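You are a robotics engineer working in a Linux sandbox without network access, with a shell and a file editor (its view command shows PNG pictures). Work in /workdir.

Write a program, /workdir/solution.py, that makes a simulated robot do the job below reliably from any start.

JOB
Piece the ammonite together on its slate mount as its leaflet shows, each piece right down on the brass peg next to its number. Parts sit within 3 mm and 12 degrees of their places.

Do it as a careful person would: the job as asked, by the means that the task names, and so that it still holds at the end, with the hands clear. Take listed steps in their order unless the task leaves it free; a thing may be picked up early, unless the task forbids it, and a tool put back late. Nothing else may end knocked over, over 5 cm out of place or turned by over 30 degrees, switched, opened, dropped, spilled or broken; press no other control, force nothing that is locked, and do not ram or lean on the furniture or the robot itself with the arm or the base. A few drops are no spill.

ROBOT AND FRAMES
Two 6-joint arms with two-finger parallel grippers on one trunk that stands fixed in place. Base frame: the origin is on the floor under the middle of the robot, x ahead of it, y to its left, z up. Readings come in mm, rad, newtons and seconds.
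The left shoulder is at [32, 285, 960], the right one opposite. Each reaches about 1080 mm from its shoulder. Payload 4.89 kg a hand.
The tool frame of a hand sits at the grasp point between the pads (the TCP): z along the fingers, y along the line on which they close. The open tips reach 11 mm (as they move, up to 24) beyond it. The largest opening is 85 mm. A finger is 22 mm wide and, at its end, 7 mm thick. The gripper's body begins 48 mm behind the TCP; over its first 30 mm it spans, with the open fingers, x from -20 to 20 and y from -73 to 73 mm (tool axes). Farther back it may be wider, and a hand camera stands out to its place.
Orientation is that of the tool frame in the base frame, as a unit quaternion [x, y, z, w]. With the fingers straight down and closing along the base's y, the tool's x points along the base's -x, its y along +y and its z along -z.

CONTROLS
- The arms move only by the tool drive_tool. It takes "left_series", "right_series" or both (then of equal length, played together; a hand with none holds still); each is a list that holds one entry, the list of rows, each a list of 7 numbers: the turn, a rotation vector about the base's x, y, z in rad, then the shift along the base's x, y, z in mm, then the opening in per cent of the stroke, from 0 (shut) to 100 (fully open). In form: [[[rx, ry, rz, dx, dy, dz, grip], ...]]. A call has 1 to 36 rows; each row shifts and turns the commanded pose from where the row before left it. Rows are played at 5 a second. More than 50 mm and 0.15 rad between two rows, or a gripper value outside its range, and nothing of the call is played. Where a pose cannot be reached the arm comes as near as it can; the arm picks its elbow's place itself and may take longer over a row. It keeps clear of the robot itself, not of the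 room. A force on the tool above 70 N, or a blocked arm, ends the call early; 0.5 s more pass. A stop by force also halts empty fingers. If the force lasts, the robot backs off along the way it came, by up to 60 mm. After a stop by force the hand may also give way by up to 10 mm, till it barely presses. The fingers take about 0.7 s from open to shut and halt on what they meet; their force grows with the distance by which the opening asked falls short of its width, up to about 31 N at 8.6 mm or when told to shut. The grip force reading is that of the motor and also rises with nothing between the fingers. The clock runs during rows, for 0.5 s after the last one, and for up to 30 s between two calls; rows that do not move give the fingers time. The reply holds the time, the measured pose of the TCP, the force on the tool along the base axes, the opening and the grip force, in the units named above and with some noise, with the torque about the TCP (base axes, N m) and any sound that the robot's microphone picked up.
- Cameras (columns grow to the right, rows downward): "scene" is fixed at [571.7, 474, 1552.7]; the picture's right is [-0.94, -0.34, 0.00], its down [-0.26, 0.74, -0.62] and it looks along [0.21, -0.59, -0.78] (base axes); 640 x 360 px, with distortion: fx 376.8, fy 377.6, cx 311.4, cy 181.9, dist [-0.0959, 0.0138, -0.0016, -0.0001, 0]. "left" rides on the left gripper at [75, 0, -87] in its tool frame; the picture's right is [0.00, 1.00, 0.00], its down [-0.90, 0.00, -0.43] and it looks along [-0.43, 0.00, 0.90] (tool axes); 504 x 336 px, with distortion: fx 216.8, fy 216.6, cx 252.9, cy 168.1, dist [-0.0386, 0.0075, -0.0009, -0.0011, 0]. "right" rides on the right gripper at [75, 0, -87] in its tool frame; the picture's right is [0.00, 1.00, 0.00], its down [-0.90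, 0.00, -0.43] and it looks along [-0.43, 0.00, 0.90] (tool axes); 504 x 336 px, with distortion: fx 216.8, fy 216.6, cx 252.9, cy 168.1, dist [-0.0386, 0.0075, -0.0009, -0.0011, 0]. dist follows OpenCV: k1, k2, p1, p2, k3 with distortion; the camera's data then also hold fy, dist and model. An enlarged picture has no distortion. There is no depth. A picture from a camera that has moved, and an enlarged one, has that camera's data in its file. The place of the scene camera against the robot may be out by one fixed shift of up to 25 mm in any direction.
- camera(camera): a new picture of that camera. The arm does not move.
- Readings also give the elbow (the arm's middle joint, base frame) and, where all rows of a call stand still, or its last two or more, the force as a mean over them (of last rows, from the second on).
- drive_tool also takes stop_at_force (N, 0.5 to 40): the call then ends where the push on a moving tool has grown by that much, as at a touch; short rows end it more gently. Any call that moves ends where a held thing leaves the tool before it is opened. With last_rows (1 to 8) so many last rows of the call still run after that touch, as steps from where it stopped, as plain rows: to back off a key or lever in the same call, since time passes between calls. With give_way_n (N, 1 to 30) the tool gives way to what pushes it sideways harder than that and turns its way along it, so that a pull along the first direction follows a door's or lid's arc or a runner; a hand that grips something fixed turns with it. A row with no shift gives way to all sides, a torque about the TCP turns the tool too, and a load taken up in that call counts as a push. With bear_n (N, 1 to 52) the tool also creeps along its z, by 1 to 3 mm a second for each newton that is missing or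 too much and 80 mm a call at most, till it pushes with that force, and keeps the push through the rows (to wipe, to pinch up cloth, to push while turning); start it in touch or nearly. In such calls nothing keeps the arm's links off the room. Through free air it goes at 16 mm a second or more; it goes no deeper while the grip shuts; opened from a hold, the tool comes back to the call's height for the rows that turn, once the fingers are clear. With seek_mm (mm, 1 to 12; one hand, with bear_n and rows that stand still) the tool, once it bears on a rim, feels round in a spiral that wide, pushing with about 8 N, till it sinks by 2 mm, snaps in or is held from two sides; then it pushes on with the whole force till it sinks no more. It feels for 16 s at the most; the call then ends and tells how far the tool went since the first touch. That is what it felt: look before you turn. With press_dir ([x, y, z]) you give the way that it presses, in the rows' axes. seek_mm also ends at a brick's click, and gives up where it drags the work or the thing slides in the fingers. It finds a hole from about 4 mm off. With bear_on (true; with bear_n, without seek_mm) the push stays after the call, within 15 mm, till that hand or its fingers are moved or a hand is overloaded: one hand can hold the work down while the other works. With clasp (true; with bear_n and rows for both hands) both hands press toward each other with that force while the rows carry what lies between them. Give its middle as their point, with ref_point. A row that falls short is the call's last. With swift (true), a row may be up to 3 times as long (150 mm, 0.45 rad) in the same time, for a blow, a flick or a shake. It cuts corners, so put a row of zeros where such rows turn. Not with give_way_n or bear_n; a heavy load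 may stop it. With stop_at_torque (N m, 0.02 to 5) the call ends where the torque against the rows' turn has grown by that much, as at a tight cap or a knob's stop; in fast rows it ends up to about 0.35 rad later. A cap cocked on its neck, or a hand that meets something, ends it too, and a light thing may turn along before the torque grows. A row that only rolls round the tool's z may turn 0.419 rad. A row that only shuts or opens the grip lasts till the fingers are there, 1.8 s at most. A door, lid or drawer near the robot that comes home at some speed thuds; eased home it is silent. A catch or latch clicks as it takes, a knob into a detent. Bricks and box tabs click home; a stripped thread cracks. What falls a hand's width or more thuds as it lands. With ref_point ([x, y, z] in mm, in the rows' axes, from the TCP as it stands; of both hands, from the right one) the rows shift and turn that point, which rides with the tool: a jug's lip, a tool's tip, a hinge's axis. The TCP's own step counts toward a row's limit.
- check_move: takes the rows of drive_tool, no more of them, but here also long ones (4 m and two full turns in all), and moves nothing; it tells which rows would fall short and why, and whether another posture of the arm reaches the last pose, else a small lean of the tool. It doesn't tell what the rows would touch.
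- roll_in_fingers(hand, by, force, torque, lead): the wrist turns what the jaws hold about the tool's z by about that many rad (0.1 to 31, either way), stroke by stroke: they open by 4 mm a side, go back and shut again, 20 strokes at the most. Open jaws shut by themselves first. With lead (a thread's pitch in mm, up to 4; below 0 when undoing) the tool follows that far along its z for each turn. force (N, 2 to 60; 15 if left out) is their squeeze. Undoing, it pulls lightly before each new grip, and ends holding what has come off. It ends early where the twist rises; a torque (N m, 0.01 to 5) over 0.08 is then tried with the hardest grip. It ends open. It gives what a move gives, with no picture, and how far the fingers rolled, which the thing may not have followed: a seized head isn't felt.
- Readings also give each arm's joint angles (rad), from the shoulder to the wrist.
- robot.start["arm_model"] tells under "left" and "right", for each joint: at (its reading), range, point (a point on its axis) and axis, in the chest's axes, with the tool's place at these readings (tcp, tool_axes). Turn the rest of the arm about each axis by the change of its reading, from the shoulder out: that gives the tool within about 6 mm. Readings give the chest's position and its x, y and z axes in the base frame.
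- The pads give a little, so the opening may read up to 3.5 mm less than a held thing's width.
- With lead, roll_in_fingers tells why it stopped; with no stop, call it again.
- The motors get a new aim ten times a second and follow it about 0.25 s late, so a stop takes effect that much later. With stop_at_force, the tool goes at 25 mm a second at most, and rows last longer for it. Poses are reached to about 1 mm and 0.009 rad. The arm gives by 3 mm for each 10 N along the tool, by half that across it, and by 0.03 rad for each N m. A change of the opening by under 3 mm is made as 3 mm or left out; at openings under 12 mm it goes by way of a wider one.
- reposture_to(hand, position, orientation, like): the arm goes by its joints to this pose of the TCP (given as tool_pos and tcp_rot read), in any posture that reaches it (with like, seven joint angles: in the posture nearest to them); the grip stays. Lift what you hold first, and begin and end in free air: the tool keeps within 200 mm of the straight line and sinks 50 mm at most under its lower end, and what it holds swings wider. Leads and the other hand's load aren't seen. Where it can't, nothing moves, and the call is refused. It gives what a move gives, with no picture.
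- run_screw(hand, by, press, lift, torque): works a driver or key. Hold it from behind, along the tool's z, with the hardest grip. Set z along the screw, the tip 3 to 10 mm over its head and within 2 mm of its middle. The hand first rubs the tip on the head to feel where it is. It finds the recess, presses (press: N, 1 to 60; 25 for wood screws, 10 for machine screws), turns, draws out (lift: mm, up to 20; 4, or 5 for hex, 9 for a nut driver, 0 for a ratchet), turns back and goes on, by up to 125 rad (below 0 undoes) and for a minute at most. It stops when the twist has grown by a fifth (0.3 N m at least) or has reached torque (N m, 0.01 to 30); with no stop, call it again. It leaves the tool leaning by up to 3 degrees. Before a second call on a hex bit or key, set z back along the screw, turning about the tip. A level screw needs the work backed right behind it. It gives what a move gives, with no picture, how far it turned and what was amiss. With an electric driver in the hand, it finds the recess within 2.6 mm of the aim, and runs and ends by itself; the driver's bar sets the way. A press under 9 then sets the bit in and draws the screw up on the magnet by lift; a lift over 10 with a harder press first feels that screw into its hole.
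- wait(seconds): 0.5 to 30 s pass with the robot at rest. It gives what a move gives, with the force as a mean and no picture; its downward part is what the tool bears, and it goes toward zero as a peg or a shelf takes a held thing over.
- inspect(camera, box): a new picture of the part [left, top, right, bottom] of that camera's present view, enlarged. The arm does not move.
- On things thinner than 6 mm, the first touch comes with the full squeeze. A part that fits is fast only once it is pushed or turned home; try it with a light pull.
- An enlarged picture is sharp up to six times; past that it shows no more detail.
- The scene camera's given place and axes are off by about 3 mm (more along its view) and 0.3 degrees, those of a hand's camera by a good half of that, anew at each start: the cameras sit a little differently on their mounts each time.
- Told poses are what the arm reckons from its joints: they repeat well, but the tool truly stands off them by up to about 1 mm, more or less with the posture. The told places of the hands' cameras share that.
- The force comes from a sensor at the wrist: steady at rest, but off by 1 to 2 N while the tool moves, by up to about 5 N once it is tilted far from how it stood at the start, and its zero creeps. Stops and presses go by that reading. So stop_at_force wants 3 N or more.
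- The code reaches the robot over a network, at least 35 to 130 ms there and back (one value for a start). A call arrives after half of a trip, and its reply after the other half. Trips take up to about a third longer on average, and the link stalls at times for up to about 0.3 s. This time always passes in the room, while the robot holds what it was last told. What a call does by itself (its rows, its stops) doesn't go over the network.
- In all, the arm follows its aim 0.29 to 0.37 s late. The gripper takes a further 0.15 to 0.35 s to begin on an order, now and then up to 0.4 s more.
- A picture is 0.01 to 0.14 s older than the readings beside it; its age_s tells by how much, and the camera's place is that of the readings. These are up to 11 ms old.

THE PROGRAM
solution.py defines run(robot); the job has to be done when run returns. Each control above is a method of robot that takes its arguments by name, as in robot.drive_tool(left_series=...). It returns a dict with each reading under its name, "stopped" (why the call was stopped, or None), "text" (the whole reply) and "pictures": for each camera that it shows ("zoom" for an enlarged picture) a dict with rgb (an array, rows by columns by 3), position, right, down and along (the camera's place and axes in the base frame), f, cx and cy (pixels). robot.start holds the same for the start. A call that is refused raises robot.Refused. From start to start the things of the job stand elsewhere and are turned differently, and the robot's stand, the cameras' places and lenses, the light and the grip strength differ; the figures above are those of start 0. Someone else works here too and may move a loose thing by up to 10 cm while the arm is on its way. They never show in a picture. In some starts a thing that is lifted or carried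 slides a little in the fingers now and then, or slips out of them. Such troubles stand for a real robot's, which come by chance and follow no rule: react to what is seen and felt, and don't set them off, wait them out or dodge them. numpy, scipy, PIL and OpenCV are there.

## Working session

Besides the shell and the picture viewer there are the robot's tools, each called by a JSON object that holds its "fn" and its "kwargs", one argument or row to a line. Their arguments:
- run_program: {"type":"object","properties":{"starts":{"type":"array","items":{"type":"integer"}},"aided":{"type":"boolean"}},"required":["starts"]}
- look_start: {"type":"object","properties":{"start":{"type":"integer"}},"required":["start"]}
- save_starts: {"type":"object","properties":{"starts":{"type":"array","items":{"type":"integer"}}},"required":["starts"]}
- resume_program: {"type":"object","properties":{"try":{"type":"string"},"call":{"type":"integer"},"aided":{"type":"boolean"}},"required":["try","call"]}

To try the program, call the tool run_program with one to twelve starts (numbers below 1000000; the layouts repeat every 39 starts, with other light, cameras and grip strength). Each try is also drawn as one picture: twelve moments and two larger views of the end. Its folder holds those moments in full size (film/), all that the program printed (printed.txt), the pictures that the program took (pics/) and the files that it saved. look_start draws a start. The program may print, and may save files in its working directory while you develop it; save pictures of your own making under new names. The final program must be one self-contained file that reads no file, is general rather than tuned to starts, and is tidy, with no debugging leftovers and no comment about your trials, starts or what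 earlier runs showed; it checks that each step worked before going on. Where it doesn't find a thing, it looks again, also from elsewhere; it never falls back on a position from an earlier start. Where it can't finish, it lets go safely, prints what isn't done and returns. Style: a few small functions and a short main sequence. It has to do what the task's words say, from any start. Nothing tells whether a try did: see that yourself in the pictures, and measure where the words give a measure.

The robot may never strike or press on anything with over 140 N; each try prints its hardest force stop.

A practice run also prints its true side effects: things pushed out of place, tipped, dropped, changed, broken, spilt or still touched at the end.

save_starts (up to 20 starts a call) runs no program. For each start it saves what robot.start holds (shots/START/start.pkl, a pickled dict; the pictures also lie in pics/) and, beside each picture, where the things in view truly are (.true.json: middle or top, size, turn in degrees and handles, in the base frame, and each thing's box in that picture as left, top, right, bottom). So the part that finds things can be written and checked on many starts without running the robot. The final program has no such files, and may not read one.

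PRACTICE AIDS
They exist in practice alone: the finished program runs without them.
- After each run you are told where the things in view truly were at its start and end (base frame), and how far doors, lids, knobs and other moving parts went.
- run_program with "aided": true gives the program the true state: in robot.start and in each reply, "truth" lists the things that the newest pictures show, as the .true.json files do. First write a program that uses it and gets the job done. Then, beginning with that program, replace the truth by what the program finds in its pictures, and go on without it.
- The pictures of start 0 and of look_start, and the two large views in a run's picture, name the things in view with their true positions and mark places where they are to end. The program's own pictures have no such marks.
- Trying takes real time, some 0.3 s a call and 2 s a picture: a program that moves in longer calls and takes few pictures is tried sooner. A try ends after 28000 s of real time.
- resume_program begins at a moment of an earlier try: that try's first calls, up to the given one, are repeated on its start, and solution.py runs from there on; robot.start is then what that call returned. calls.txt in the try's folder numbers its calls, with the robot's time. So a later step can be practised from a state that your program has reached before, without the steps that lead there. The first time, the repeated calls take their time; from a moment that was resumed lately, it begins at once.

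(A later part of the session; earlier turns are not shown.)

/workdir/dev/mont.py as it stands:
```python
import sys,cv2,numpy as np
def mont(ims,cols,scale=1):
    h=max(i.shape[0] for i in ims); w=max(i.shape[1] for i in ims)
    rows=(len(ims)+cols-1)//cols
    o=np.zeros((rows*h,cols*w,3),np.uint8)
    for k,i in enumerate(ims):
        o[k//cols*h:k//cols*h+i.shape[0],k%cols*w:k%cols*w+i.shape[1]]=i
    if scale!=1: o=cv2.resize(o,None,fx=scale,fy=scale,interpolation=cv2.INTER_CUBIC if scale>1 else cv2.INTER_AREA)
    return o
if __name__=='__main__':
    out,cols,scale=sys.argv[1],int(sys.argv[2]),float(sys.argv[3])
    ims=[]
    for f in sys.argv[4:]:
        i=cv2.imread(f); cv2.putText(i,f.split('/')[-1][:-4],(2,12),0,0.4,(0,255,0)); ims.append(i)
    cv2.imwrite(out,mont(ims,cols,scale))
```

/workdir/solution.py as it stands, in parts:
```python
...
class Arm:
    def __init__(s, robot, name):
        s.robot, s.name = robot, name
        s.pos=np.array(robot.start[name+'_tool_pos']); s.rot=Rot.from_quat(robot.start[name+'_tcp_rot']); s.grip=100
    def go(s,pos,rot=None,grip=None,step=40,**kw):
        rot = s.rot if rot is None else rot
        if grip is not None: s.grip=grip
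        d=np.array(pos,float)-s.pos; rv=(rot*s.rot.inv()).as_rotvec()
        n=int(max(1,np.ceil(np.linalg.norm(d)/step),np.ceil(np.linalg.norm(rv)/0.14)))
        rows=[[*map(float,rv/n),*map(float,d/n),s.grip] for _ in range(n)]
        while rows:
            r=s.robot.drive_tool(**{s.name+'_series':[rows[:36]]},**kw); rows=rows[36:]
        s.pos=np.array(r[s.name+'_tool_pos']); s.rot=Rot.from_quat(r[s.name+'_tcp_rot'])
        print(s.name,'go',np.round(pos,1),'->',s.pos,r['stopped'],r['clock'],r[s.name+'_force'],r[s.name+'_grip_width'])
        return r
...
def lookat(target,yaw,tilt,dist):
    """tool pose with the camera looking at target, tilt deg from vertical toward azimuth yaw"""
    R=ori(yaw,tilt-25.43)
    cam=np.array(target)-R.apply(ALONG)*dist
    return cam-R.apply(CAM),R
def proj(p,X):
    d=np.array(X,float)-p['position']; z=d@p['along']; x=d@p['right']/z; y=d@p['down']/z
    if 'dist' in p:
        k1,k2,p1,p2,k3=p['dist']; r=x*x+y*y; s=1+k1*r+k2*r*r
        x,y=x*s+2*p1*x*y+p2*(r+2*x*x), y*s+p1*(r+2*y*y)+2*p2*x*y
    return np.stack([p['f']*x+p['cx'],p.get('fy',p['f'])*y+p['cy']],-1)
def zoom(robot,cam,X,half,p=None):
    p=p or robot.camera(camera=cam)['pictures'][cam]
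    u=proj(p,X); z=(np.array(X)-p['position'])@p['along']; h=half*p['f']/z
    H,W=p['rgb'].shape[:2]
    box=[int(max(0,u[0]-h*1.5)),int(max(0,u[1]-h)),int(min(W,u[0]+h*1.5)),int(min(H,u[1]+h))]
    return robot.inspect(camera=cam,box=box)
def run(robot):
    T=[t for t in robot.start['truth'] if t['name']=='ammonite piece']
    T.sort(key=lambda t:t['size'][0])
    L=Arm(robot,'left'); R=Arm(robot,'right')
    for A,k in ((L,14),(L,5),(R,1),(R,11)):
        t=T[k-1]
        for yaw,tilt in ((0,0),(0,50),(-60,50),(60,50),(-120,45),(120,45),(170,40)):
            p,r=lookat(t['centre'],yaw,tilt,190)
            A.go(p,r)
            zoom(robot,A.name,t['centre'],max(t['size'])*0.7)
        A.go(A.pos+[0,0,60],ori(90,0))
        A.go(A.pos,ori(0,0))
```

View /tmp/a.png

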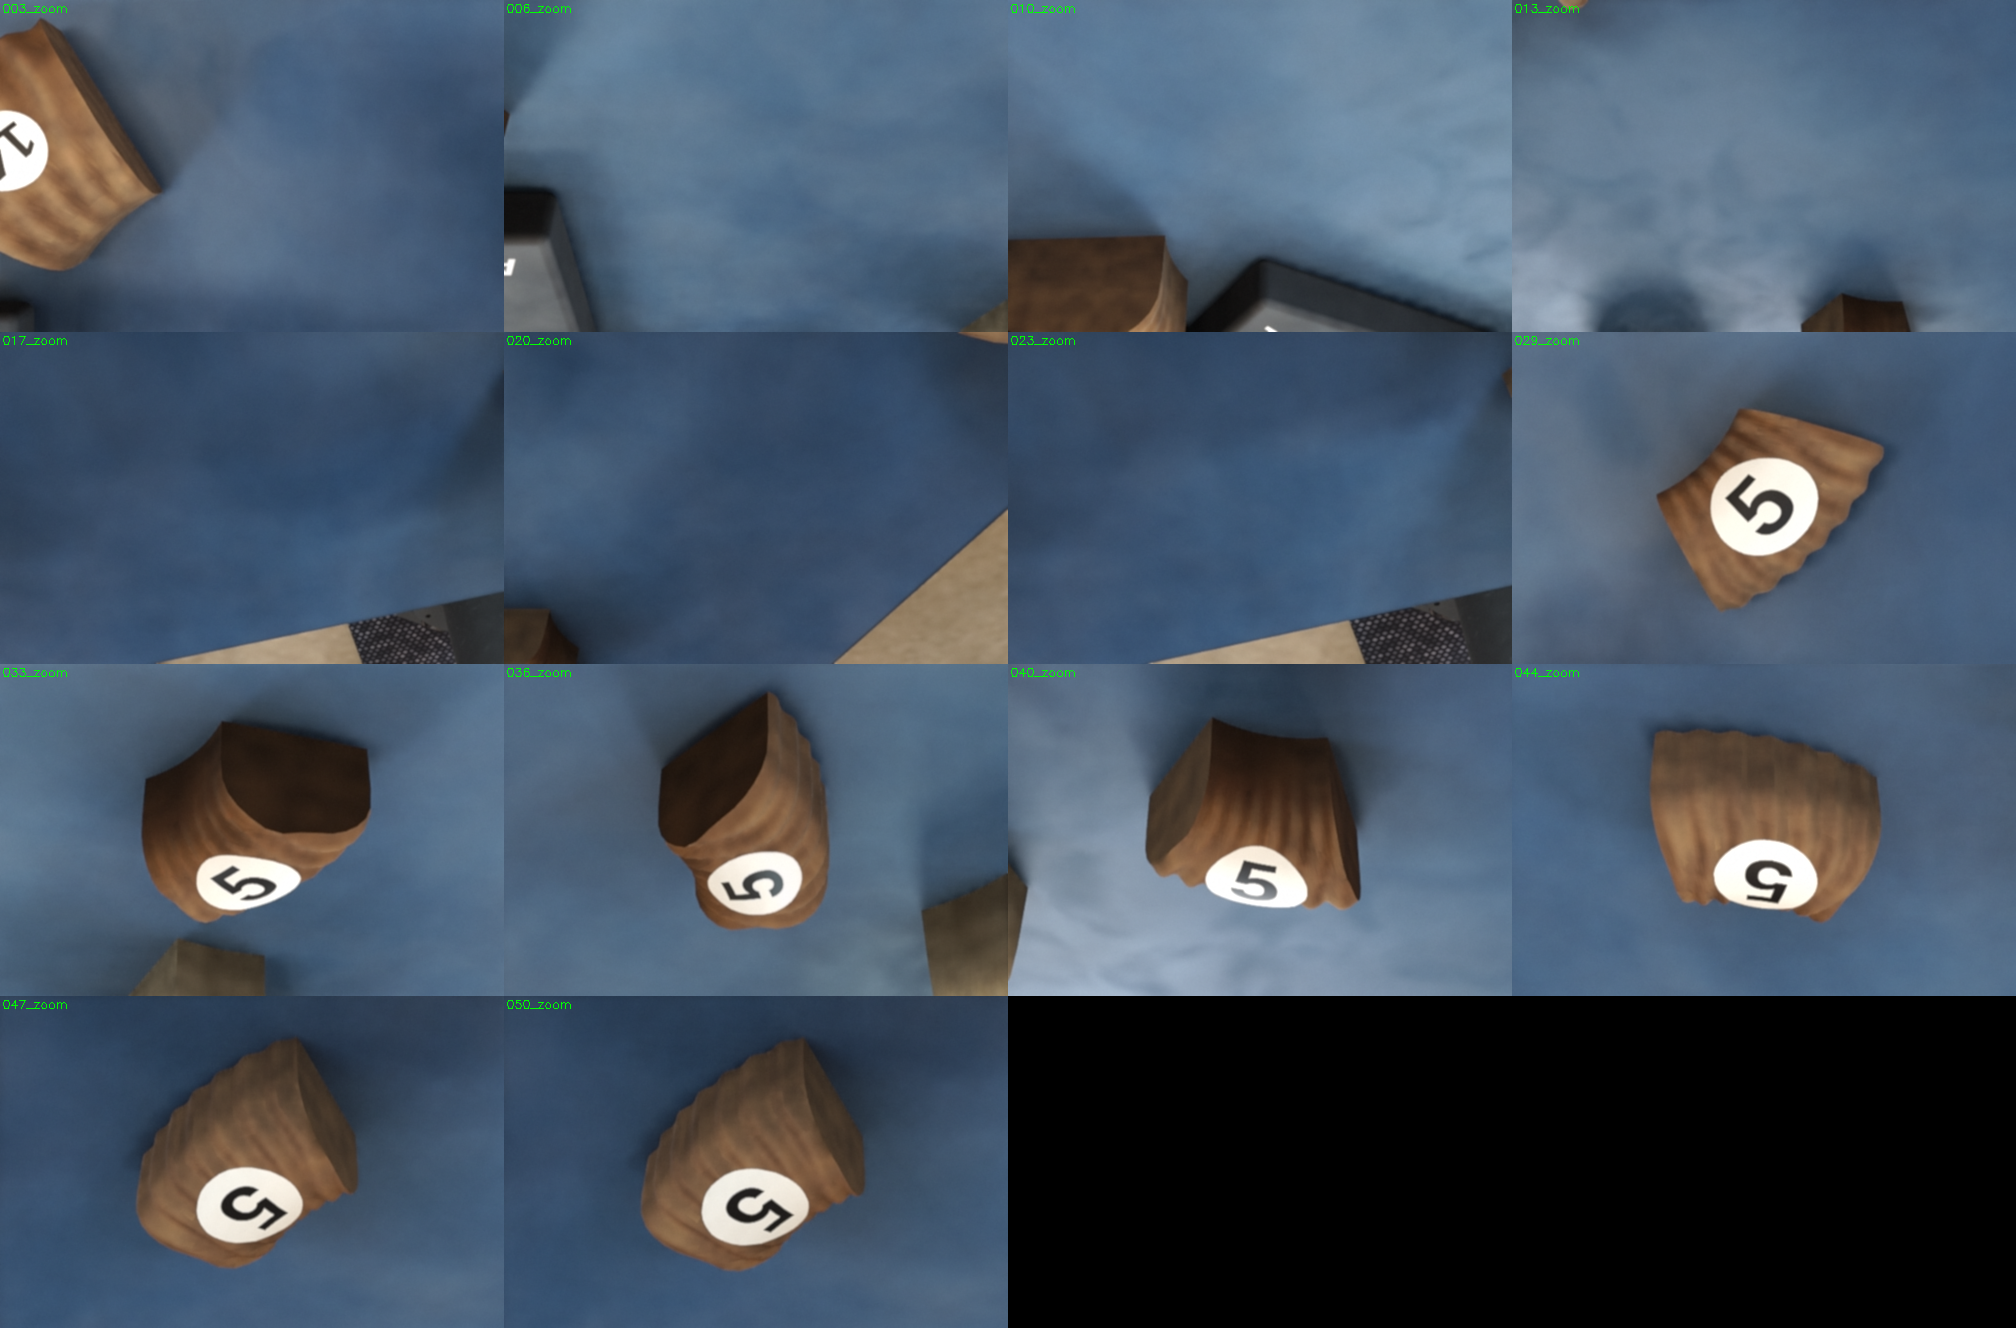

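View /tmp/b.png

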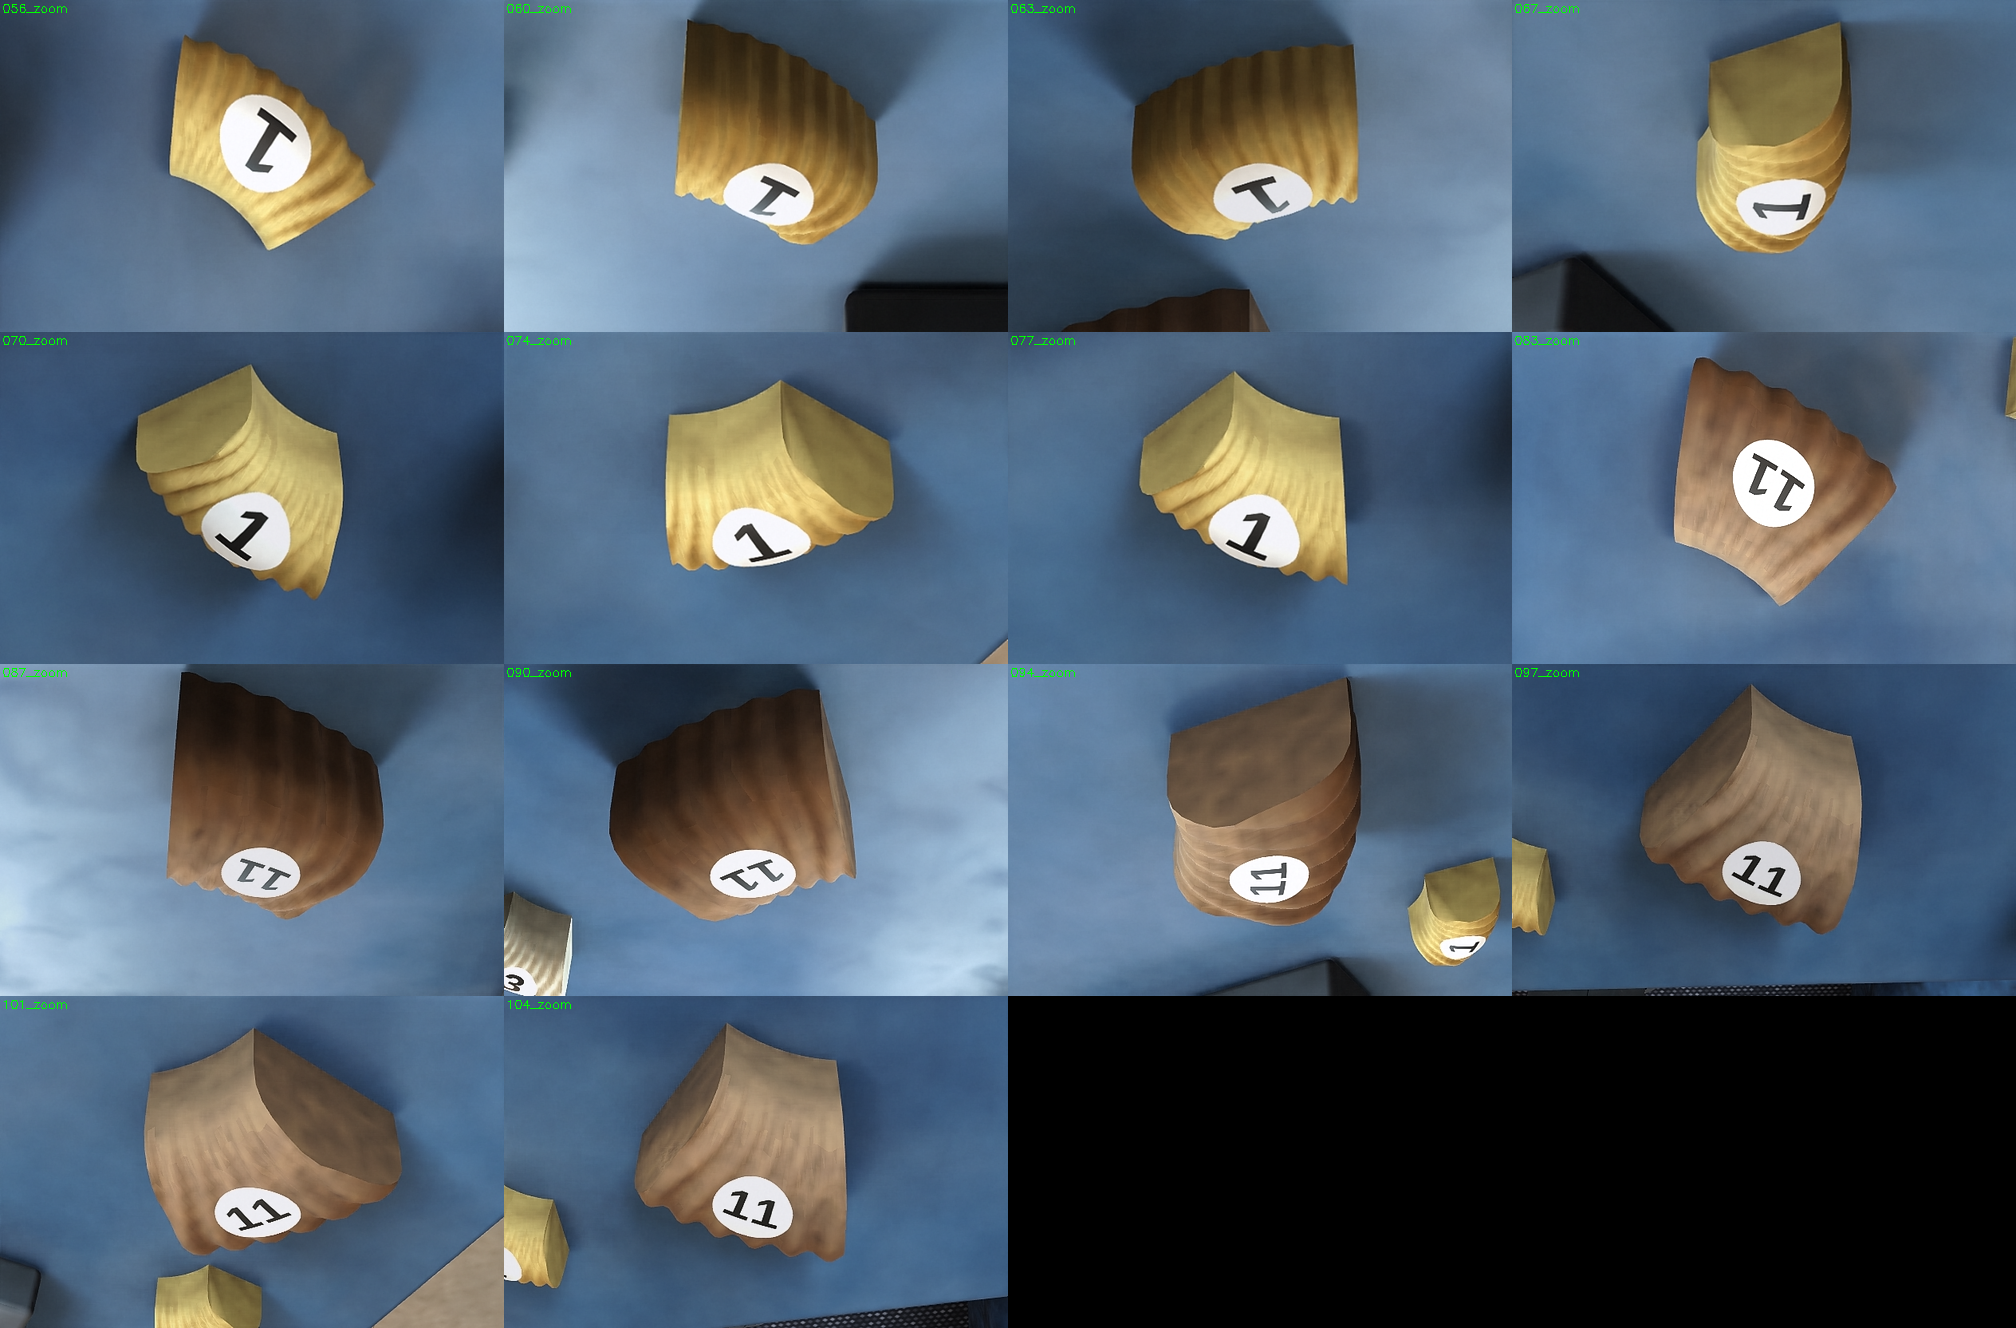

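```bash
cd /workdir; cat > dev/common.py <<'EOF'
import numpy as np, pickle, json
from scipy.spatial.transform import Rotation as Rot
DOWN = Rot.from_quat([0,1,0,0])
def ori(yaw=0, pitch=0):
    return Rot.from_euler('z',yaw,degrees=True)*Rot.from_euler('y',-pitch,degrees=True)*DOWN
def split(R):
    z=R.apply([0,0,1.]); ax=np.cross([0,0,-1.],z); n=np.linalg.norm(ax)
    lean=ax/n*np.arctan2(n,-z[2]) if n>1e-9 else np.zeros(3)
    x=(Rot.from_rotvec(-lean)*R).apply([-1.,0,0])
    return np.arctan2(x[1],x[0]),lean
def join(yaw,lean): return Rot.from_rotvec(lean)*Rot.from_rotvec([0,0,yaw])*DOWN
def wrap(a): return (a+np.pi)%(2*np.pi)-np.pi
def kin(name,p,R):
    s=1 if name=='left' else -1
    z=R.apply([0,0,1.]); W=np.array(p)-242.1*z-[60,420*s,960]
    th=np.arctan2(W[1],W[0])+s*np.arcsin(134/np.hypot(W[0],W[1]))
    n=np.array([-np.sin(th),np.cos(th),0]); a=np.cross(z,n); a/=np.linalg.norm(a)
    W1=W-100*a; W1-=n*(W1@n)
    x=R.apply([-1.,0,0])
    return np.linalg.norm(W1), np.arctan2(np.cross(a,x)@-z,a@x), th
class Arm:
    def __init__(s, robot, name):
        s.robot, s.name = robot, name
        s.read(robot.start); s.grip=100
    def read(s,r):
        s.pos=np.array(r[s.name+'_tool_pos']); s.rot=Rot.from_quat(r[s.name+'_tcp_rot'])
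    def yawof(s,p,R):
        y,l=split(R); _,roll,th=kin(s.name,p,R)
        return th+roll+wrap(y-th-roll),l
    def go(s,pos,rot=None,grip=None,step=40,hold=0,**kw):
        rot = s.rot if rot is None else rot
        if grip is not None: s.grip=grip
        d=np.array(pos,float)-s.pos
        y0,l0=s.yawof(s.pos,s.rot); y1,l1=s.yawof(pos,rot)
        n=int(max(1,np.ceil(np.linalg.norm(d)/step),np.ceil((abs(y1-y0)+np.linalg.norm(l1-l0))/0.14)))
        Rs=[join(y0+(y1-y0)*i/n,l0+(l1-l0)*i/n) for i in range(n+1)]
        rows=[[*map(float,(b*a.inv()).as_rotvec()),*map(float,d/n),s.grip] for a,b in zip(Rs,Rs[1:])]+[[0]*6+[s.grip]]*hold
        while rows:
            r=s.robot.drive_tool(**{s.name+'_series':[rows[:36]]},**kw); rows=rows[36:]
        s.read(r)
        print(s.name,'go',np.round(pos,1),'->',s.pos,'rot err %.3f'%(s.rot*rot.inv()).magnitude(),'reach %.0f'%kin(s.name,pos,rot)[0],r['stopped'],r['clock'],r[s.name+'_force'],r[s.name+'_grip_width'],r[s.name+'_grasp_force'])
        return r
CAM=np.array([75.,0,-87]); ALONG=np.array([-0.4294,0,0.9031])
def lookat(target,yaw,tilt,dist):
    """tool pose with the camera looking at target, tilt deg from vertical toward azimuth yaw"""
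    R=ori(yaw,tilt-25.43)
    cam=np.array(target)-R.apply(ALONG)*dist
    return cam-R.apply(CAM),R
def proj(p,X):
    d=np.array(X,float)-p['position']; z=d@p['along']; x=d@p['right']/z; y=d@p['down']/z
    if 'dist' in p:
        k1,k2,p1,p2,k3=p['dist']; r=x*x+y*y; s=1+k1*r+k2*r*r
        x,y=x*s+2*p1*x*y+p2*(r+2*x*x), y*s+p1*(r+2*y*y)+2*p2*x*y
    return np.stack([p['f']*x+p['cx'],p.get('fy',p['f'])*y+p['cy']],-1)
def zoom(robot,cam,X,half,p=None):
    p=p or robot.camera(camera=cam)['pictures'][cam]
    u=proj(p,X); z=(np.array(X)-p['position'])@p['along']; h=half*p['f']/z
    H,W=p['rgb'].shape[:2]
    box=[int(max(0,u[0]-h*1.5)),int(max(0,u[1]-h)),int(min(W,u[0]+h*1.5)),int(min(H,u[1]+h))]
    return robot.inspect(camera=cam,box=box)
def pieces(r):
    return {[19,20,22,23,24,26,27,29,31,32,34,36,38,39].index(int(t['size'][2]))+1:t for t in r['truth'] if t['name']=='ammonite piece'}
EOF
cat dev/common.py > solution.py; cat >> solution.py <<'EOF'
def run(robot):
    L=Arm(robot,'left'); R=Arm(robot,'right')
    m=[t for t in robot.start['truth'] if t['name']=='slate mount'][0]
    c=np.array(m['centre'])
    for yaw,tilt in ((0,10),(0,50),(-90,45),(-170,20),(90,45)):
        p,r=lookat(c,yaw,tilt,200)
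        R.go(p,r,hold=2)
        pic=robot.camera(camera='right')['pictures']['right']
        zoom(robot,'right',c,90,pic)
        if tilt>30:
            zoom(robot,'right',c+[-55,-20,0],14,pic)
            zoom(robot,'right',c+[0,25,0],20,pic)
            zoom(robot,'right',c+[15,0,0],40,pic)
    P=pieces(robot.start)
    for k in (11,1):
        t=P[k]; c=np.array(t['centre']); w=t['size'][0]
        yaw=(t['yaw']+90+90)%180-90
        R.go([c[0],c[1],850],ori(yaw),grip=(w+16)/0.85)
        t=pieces(robot.camera(camera='right'))[k]; c=np.array(t['centre']); yaw=(t['yaw']+90+90)%180-90
        z=740+23+t['size'][2]*0.5
        R.go([c[0],c[1],z+30],ori(yaw)); R.go([c[0],c[1],z],ori(yaw),step=10); 
        robot.camera(camera='right')
        R.go(R.pos,grip=0,hold=4)
        robot.camera(camera='right')
        R.go(R.pos+[0,0,100])
        robot.camera(camera='right'); robot.inspect(camera='right',box=[160,140,350,270])
        R.go([650,-120,1000],ori(90,80))
        z_=R.rot.apply([0,0,1.]); X=R.pos+z_*35
        for yaw2,tilt in((-90,90),(-70,80)):
            p,r=lookat(X,yaw2,tilt,200); L.go(p,r,hold=1)
            r=zoom(robot,'left',X,w*0.8)
        R.go([c[0],c[1],850],ori(yaw))
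        R.go([c[0],c[1],z],ori(yaw),step=10); R.go(R.pos,grip=(w+16)/0.85,hold=3); R.go(R.pos+[0,0,100])
EOF
```

```text
(no output)
```

{"fn": "run_program", "kwargs": {
  "starts": [25],
  "aided": true
}}

```text
start 25: the program ran to its end; ended at 83 s after 67 calls; force stops 0; side effects: none; picture: runs/005_start25/film.png
truly, at the start (base frame, mm): slate mount middle [757.0, 5.0, 754.0], turned -86.0 degrees; ammonite piece middle [737.0, -184.0, 750.0], turned 144.0 degrees; ammonite piece middle [809.0, 297.0, 750.0], turned 178.0 degrees; ammonite piece middle [679.0, -320.0, 751.0], turned -106.0 degrees; ammonite piece middle [954.0, 165.0, 751.0], turned -162.0 degrees; ammonite piece middle [631.0, 364.0, 752.0], turned 42.0 degrees; ammonite piece middle [823.0, -207.0, 753.0], turned 149.0 degrees; ammonite piece middle [895.0, -292.0, 754.0], turned -111.0 degrees; ammonite piece middle [796.0, 207.0, 754.0], turned -133.0 degrees; ammonite piece middle [760.0, -323.0, 755.0], turned 40.0 degrees; ammonite piece middle [871.0, 223.0, 756.0], turned -9.0 degrees; ammonite piece middle [671.0, -217.0, 757.0], turned -19.0 degrees; ammonite piece middle [700.0, 286.0, 758.0], turned -135.0 degrees; ammonite piece middle [904.0, -203.0, 759.0], turned -142.0 degrees; ammonite piece middle [674.0, 192.0, 760.0], turned 80.0 degrees
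truly, at the end (base frame, mm): slate mount middle [757.0, 5.0, 754.0], turned -86.0 degrees; ammonite piece middle [738.0, -184.0, 750.0], turned 151.0 degrees; ammonite piece middle [809.0, 297.0, 750.0], turned 178.0 degrees; ammonite piece middle [679.0, -320.0, 751.0], turned -106.0 degrees; ammonite piece middle [954.0, 165.0, 751.0], turned -162.0 degrees; ammonite piece middle [631.0, 364.0, 752.0], turned 42.0 degrees; ammonite piece middle [823.0, -207.0, 753.0], turned 149.0 degrees; ammonite piece middle [895.0, -292.0, 754.0], turned -111.0 degrees; ammonite piece middle [796.0, 207.0, 754.0], turned -133.0 degrees; ammonite piece middle [760.0, -323.0, 755.0], turned 40.0 degrees; ammonite piece middle [871.0, 223.0, 756.0], turned -9.0 degrees; ammonite piece middle [635.0, -213.0, 757.0], turned -12.0 degrees; ammonite piece middle [700.0, 286.0, 758.0], turned -135.0 degrees; ammonite piece middle [904.0, -203.0, 759.0], turned -142.0 degrees; ammonite piece middle [674.0, 192.0, 760.0], turned 80.0 degrees; ammonite leaflet middle [1145.0, -12.0, 873.0], turned -93.0 degrees
1 [-8.9, -2.0, 19.4] 66.0 9.6
right go [ 669.6 -217.   788.1] -> [ 672.4 -217.6  784.6] rot err 0.023 reach 535 None 35.7 [1.1, -1.3, 8.7] 20.4 20.4
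right go [ 672.4 -217.6  884.6] -> [ 670.7 -217.2  880.7] rot err 0.002 reach 553 None 37.0 [-0.2, -0.3, -0.3] 0.0 24.5
right go [ 650 -120 1000] -> [ 650.2 -120.1 1000.2] rot err 0.006 reach 515 None 40.6 [-3.9, 1.3, 2.7] 0.0 24.2
left go [ 650.1    3.6 1024.4] -> [ 649.6    4.4 1023.9] rot err 0.000 reach 531 None 45.6 [0.0, 1.2, 0.0] 85.2 0.0
left go [ 621.8   -8.  1039.5] -> [ 622.2   -7.7 1039.1] rot err 0.005 reach 481 None 47.8 [0.5, 1.2, -1.7] 85.2 0.1
right go [ 671. -217.  850.] -> [ 671.7 -217.6  850. ] rot err 0.007 reach 546 None 51.3 [0.0, 0.1, -0.5] 0.0 24.6
right go [ 671. -217.  780.] -> [ 670.2 -217.   794.5] rot err 0.004 reach 533 None 53.6 [-10.2, -3.9, 36.9] 0.0 24.5
right go [ 670.2 -217.   794.5] -> [ 671.4 -216.8  794.8] rot err 0.002 reach 534 None 56.8 [-0.1, -0.1, 0.2] 62.0 0.0
right go [ 671.4 -216.8  894.8] -> [ 669.8 -216.7  878.8] rot err 0.006 reach 558 None 58.1 [-0.3, -0.4, -0.6] 62.0 0.1
right go [ 737. -184.  850.] -> [ 737.8 -184.   850. ] rot err 0.005 reach 619 None 59.5 [-0.4, -0.3, -0.5] 38.0 0.1
right go [ 737.  -184.   802.5] -> [ 736.7 -184.2  802.3] rot err 0.005 reach 610 None 60.6 [0.0, -0.7, 0.0] 38.0 0.0
right go [ 737.  -184.   772.5] -> [ 736.9 -184.1  772.3] rot err 0.005 reach 607 None 61.9 [-0.2, 0.0, 0.1] 38.0 0.1
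right go [ 736.9 -184.1  772.3] -> [ 736.8 -184.1  772.4] rot err 0.010 reach 607 None 64.3 [-0.1, -0.2, 0.4] 20.0 29.4
right go [ 736.8 -184.1  872.4] -> [ 736.6 -183.4  872.3] rot err 0.000 reach 624 None 65.7 [-0.2, -0.2, -1.1] 20.0 29.9
right go [ 650 -120 1000] -> [ 650.1 -120.6  999.5] rot err 0.006 reach 515 None 69.5 [-4.1, 1.4, 2.6] 20.0 29.7
left go [ 650.2    3.1 1023.8] -> [ 650.9    2.5 1024. ] rot err 0.009 reach 531 None 71.6 [-0.3, 0.2, 0.0] 85.2 0.0
left go [ 622.    -8.5 1038.9] -> [ 622.    -7.6 1039.5] rot err 0.007 reach 482 None 73.9 [0.7, 0.6, -1.8] 85.2 0.0
right go [ 737. -184.  850.] -> [ 737.4 -183.3  850.6] rot err 0.008 reach 619 None 77.7 [-0.6, 0.1, -0.1] 20.0 29.7
right go [ 737.  -184.   772.5] -> [ 736.9 -184.4  772.4] rot err 0.005 reach 607 None 80.0 [-0.8, 0.2, 2.1] 20.0 30.5
right go [ 736.9 -184.4  772.4] -> [ 737.  -184.5  771.3] rot err 0.000 reach 606 None 81.9 [0.0, -0.1, 0.2] 37.6 0.0
right go [ 737.  -184.5  871.3] -> [ 737.  -184.6  871.8] rot err 0.004 reach 623 None 83.2 [0.0, -0.1, -0.4] 37.6 0.1
```

```bash
cd /workdir; P=runs/005_start25/pics; Z=($(ls $P/*zoom.png)); python3 dev/mont.py /tmp/a.png 4 1 ${Z[@]:0:14};  python3 dev/mont.py /tmp/b.png 4 1 $(ls $P/*.png | tail -n 20); head -12 runs/005_start25/printed.txt
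```

```text
right go [771.4   5.  847.1] -> [771.6   5.4 847.2] rot err 0.004 reach 791 None 3.3 [-0.2, -0.7, -0.5] 85.2 0.0
right go [708.2   5.  834.6] -> [707.9   4.6 834.7] rot err 0.003 reach 590 None 5.5 [0.2, -0.9, 0.4] 85.2 0.0
right go [757.   46.6 838.6] -> [757.8  46.1 838.1] rot err 0.004 reach 788 None 10.1 [-0.3, -1.6, -1.0] 85.2 0.1
right go [758.9   5.3 848.2] -> [757.5   4.8 849.9] rot err 0.005 reach 696 None 19.8 [0.0, 0.2, 0.2] 85.2 0.1
right go [757.  -36.6 838.6] -> [757.7 -37.1 837.8] rot err 0.009 reach 656 None 24.1 [-0.6, 0.5, 0.7] 85.2 0.1
right go [ 671. -217.  850.] -> [ 670.7 -217.3  849.1] rot err 0.005 reach 546 None 26.5 [0.6, 0.0, 0.0] 62.4 0.0
right go [ 671. -217.  810.] -> [ 671.  -216.6  810.1] rot err 0.006 reach 538 None 27.6 [0.0, -0.2, 0.1] 62.0 0.0
right go [ 671. -217.  780.] -> [ 669.6 -217.   788.1] rot err 0.015 reach 533 None 29.1 [-8.9, -2.0, 19.4] 66.0 9.6
right go [ 669.6 -217.   788.1] -> [ 672.4 -217.6  784.6] rot err 0.023 reach 535 None 35.7 [1.1, -1.3, 8.7] 20.4 20.4
right go [ 672.4 -217.6  884.6] -> [ 670.7 -217.2  880.7] rot err 0.002 reach 553 None 37.0 [-0.2, -0.3, -0.3] 0.0 24.5
right go [ 650 -120 1000] -> [ 650.2 -120.1 1000.2] rot err 0.006 reach 515 None 40.6 [-3.9, 1.3, 2.7] 0.0 24.2
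left go [ 650.1    3.6 1024.4] -> [ 649.6    4.4 1023.9] rot err 0.000 reach 531 None 45.6 [0.0, 1.2, 0.0] 85.2 0.0
```

View /tmp/a.png

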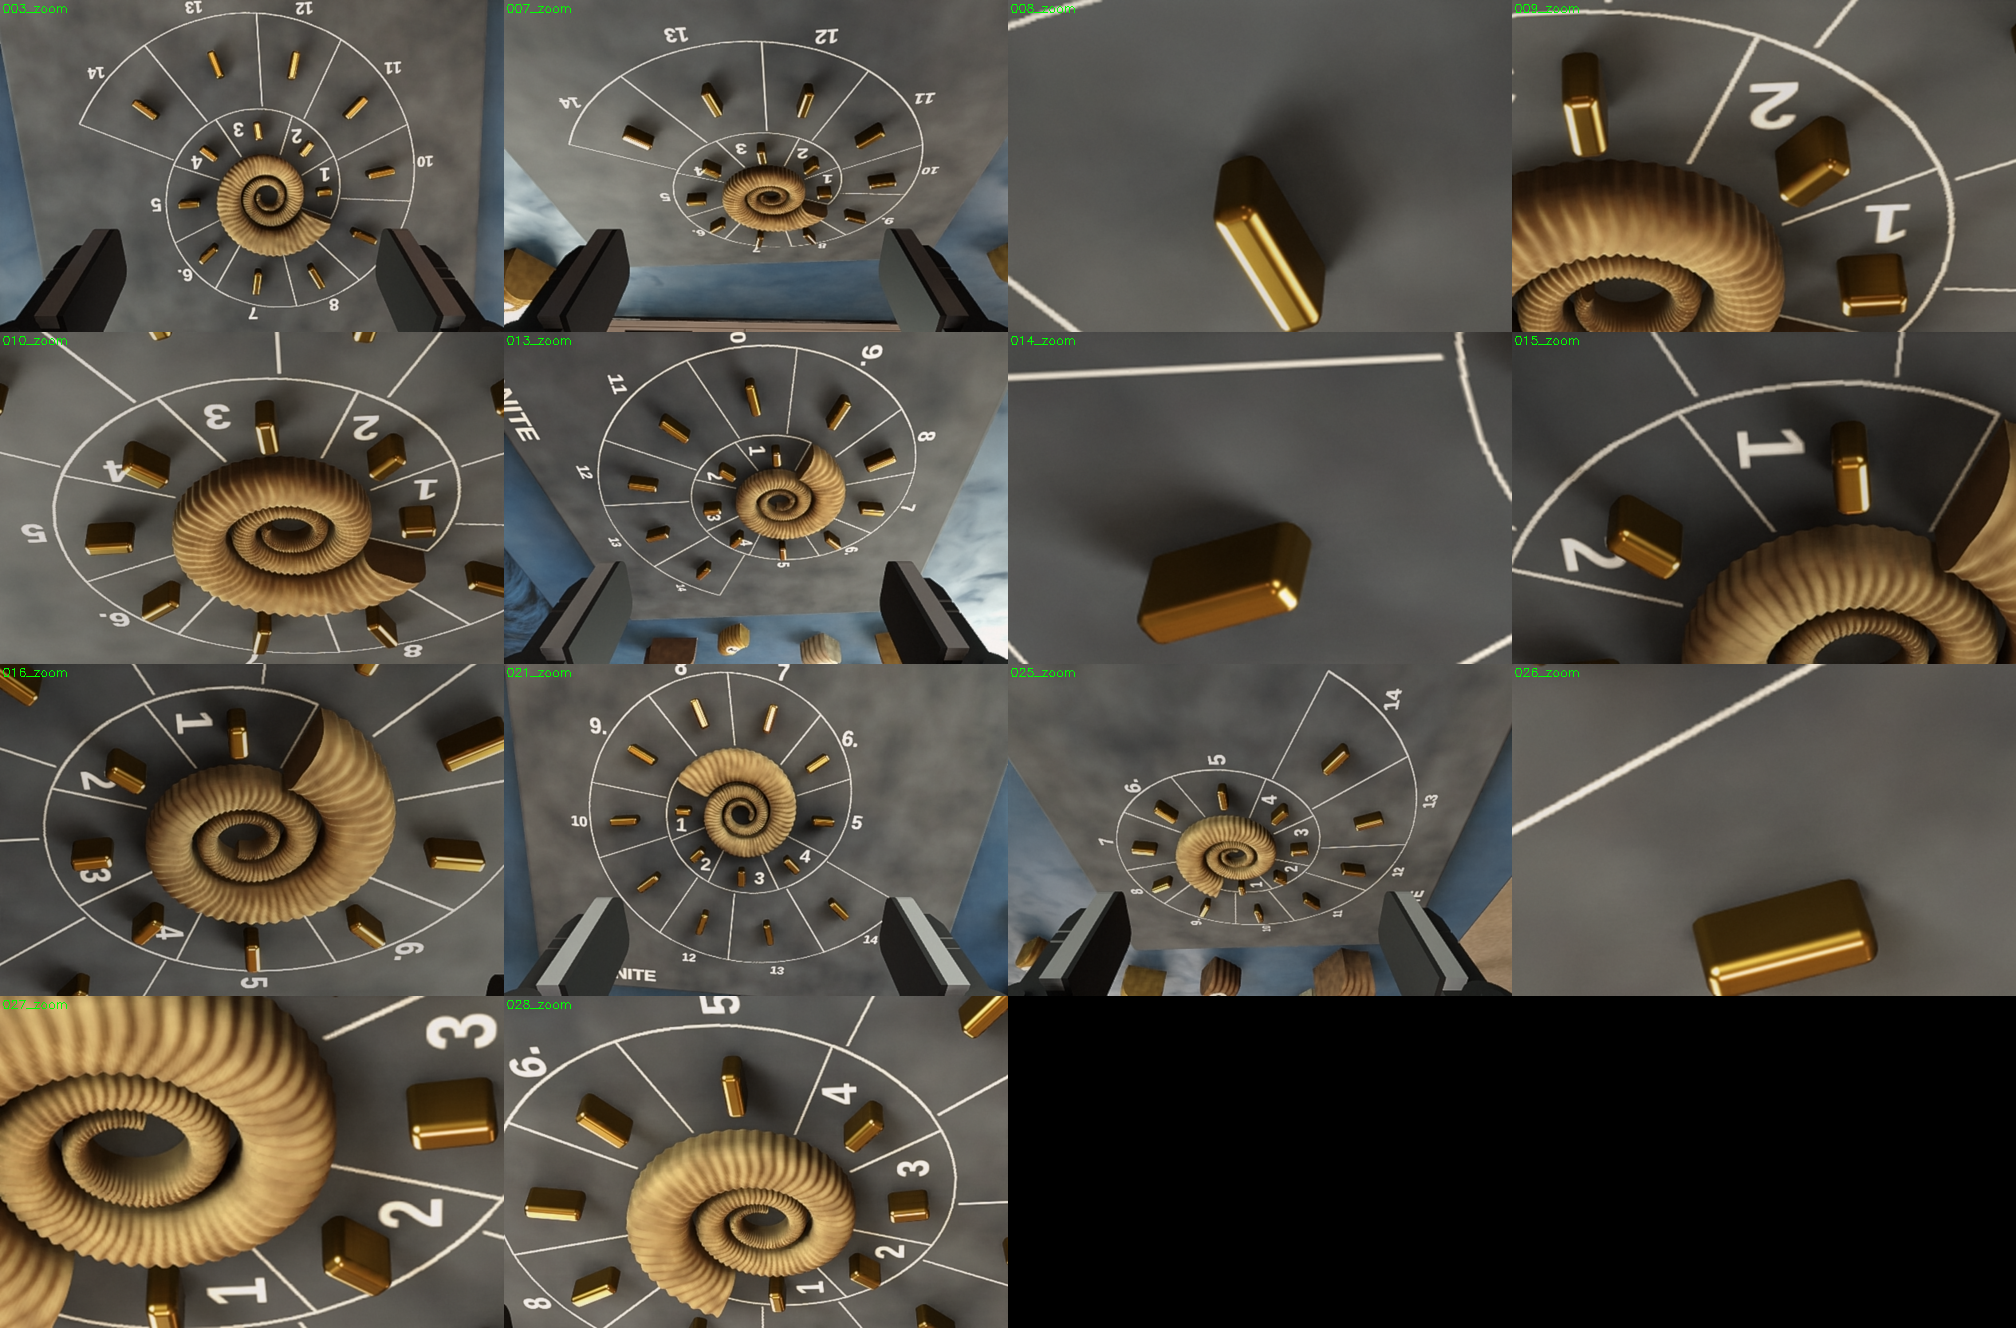

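View /tmp/b.png

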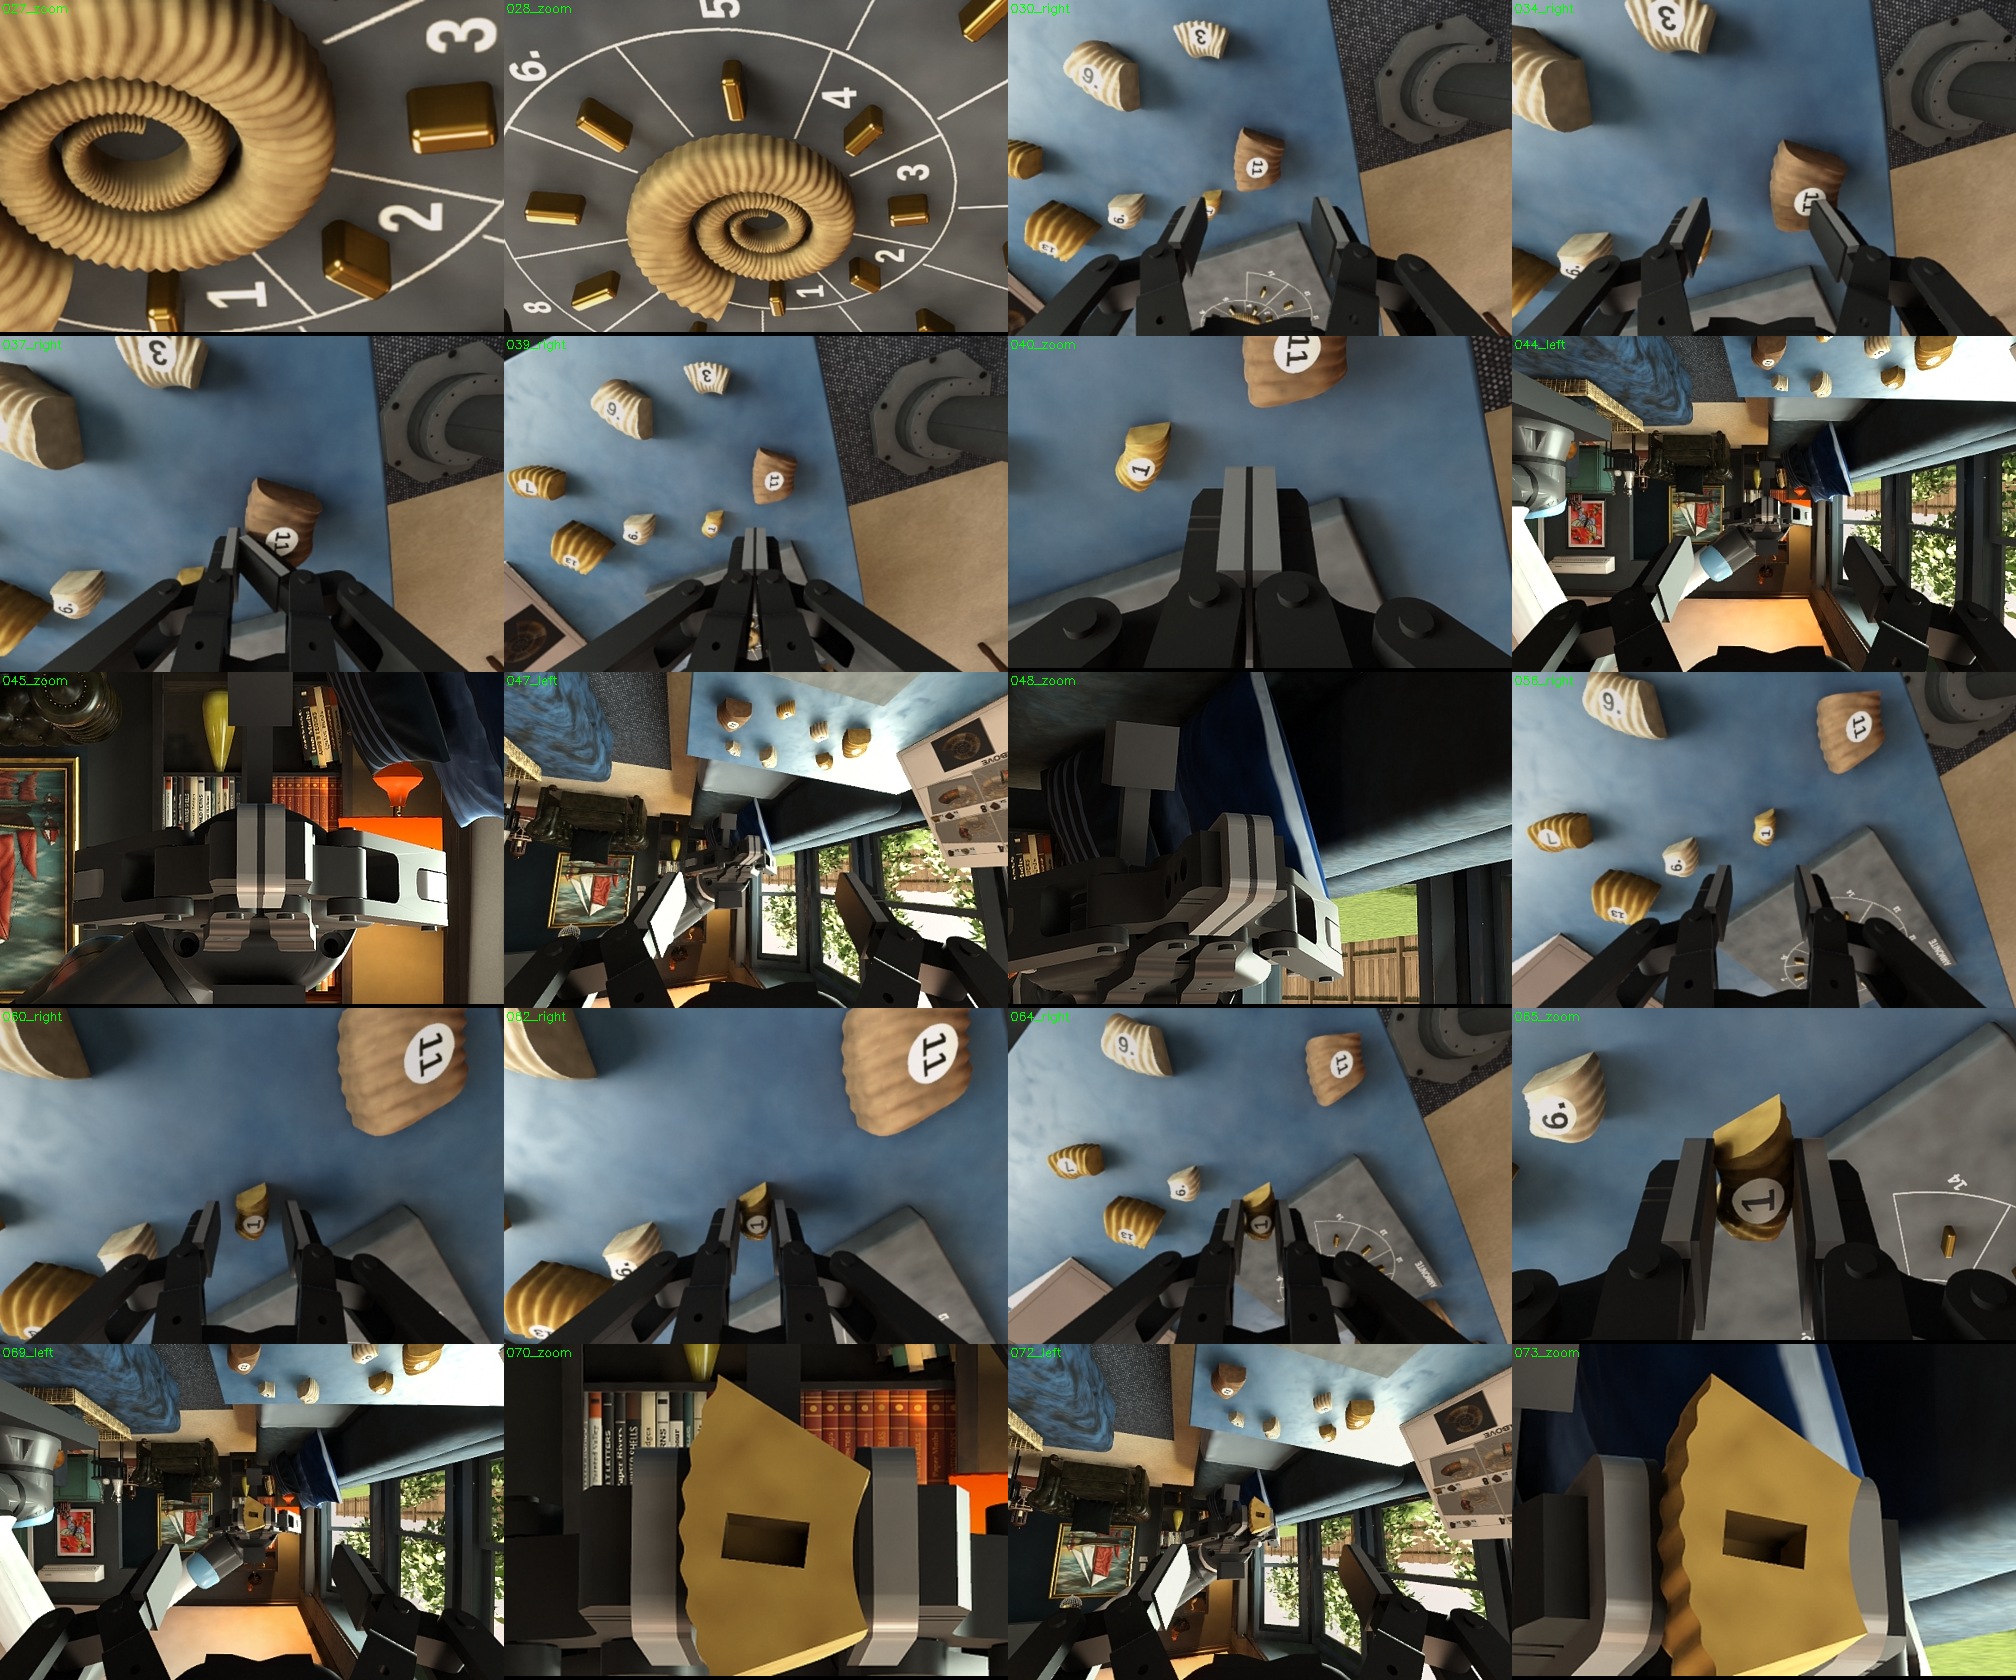

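```bash
cd /workdir; cat > dev/io_.py <<'EOF'
import json,glob,cv2,numpy as np,sys
sys.path.insert(0,'/workdir/dev')
from common import *
from mont import mont
def load(f):
    f=f.rsplit('.',1)[0] if f.endswith(('.png','.json')) else f
    p=json.load(open(f+'.json'))
    for k in('position','right','down','along','dist'):
        if k in p: p[k]=np.array(p[k],float)
    p['rgb']=cv2.imread(f+'.png')[...,::-1].copy(); p['name']=f
    return p
def ortho(p,c,yaw,half,res):
    g=np.arange(-half,half,res)+res/2
    u,v=np.meshgrid(g,-g)
    cs,sn=np.cos(yaw),np.sin(yaw)
    X=np.stack([c[0]+cs*u-sn*v,c[1]+sn*u+cs*v,np.full_like(u,c[2])],-1)
    q=proj(p,X).astype(np.float32)
    return cv2.remap(p['rgb'],q[...,0],q[...,1],cv2.INTER_LINEAR)
def show(im,f='/tmp/a.png'): cv2.imwrite(f,im[...,::-1] if im.ndim==3 else im)
EOF
python3 - <<'EOF'
import sys; sys.path.insert(0,'/workdir/dev')
from io_ import *
P='runs/005_start25/pics/'
ims=[ortho(load(P+n),[757,5,754],np.radians(-86),130,0.3) for n in('003_zoom','021_zoom','013_zoom','025_zoom')]
for im in ims:
    for k in range(-120,121,20):
        t=int((k+130)/0.3); cv2.line(im,(t,0),(t,8),(255,0,0)); cv2.line(im,(0,t),(8,t),(255,0,0))
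show(mont(ims,2))
EOF
```

```text
(no output)
```

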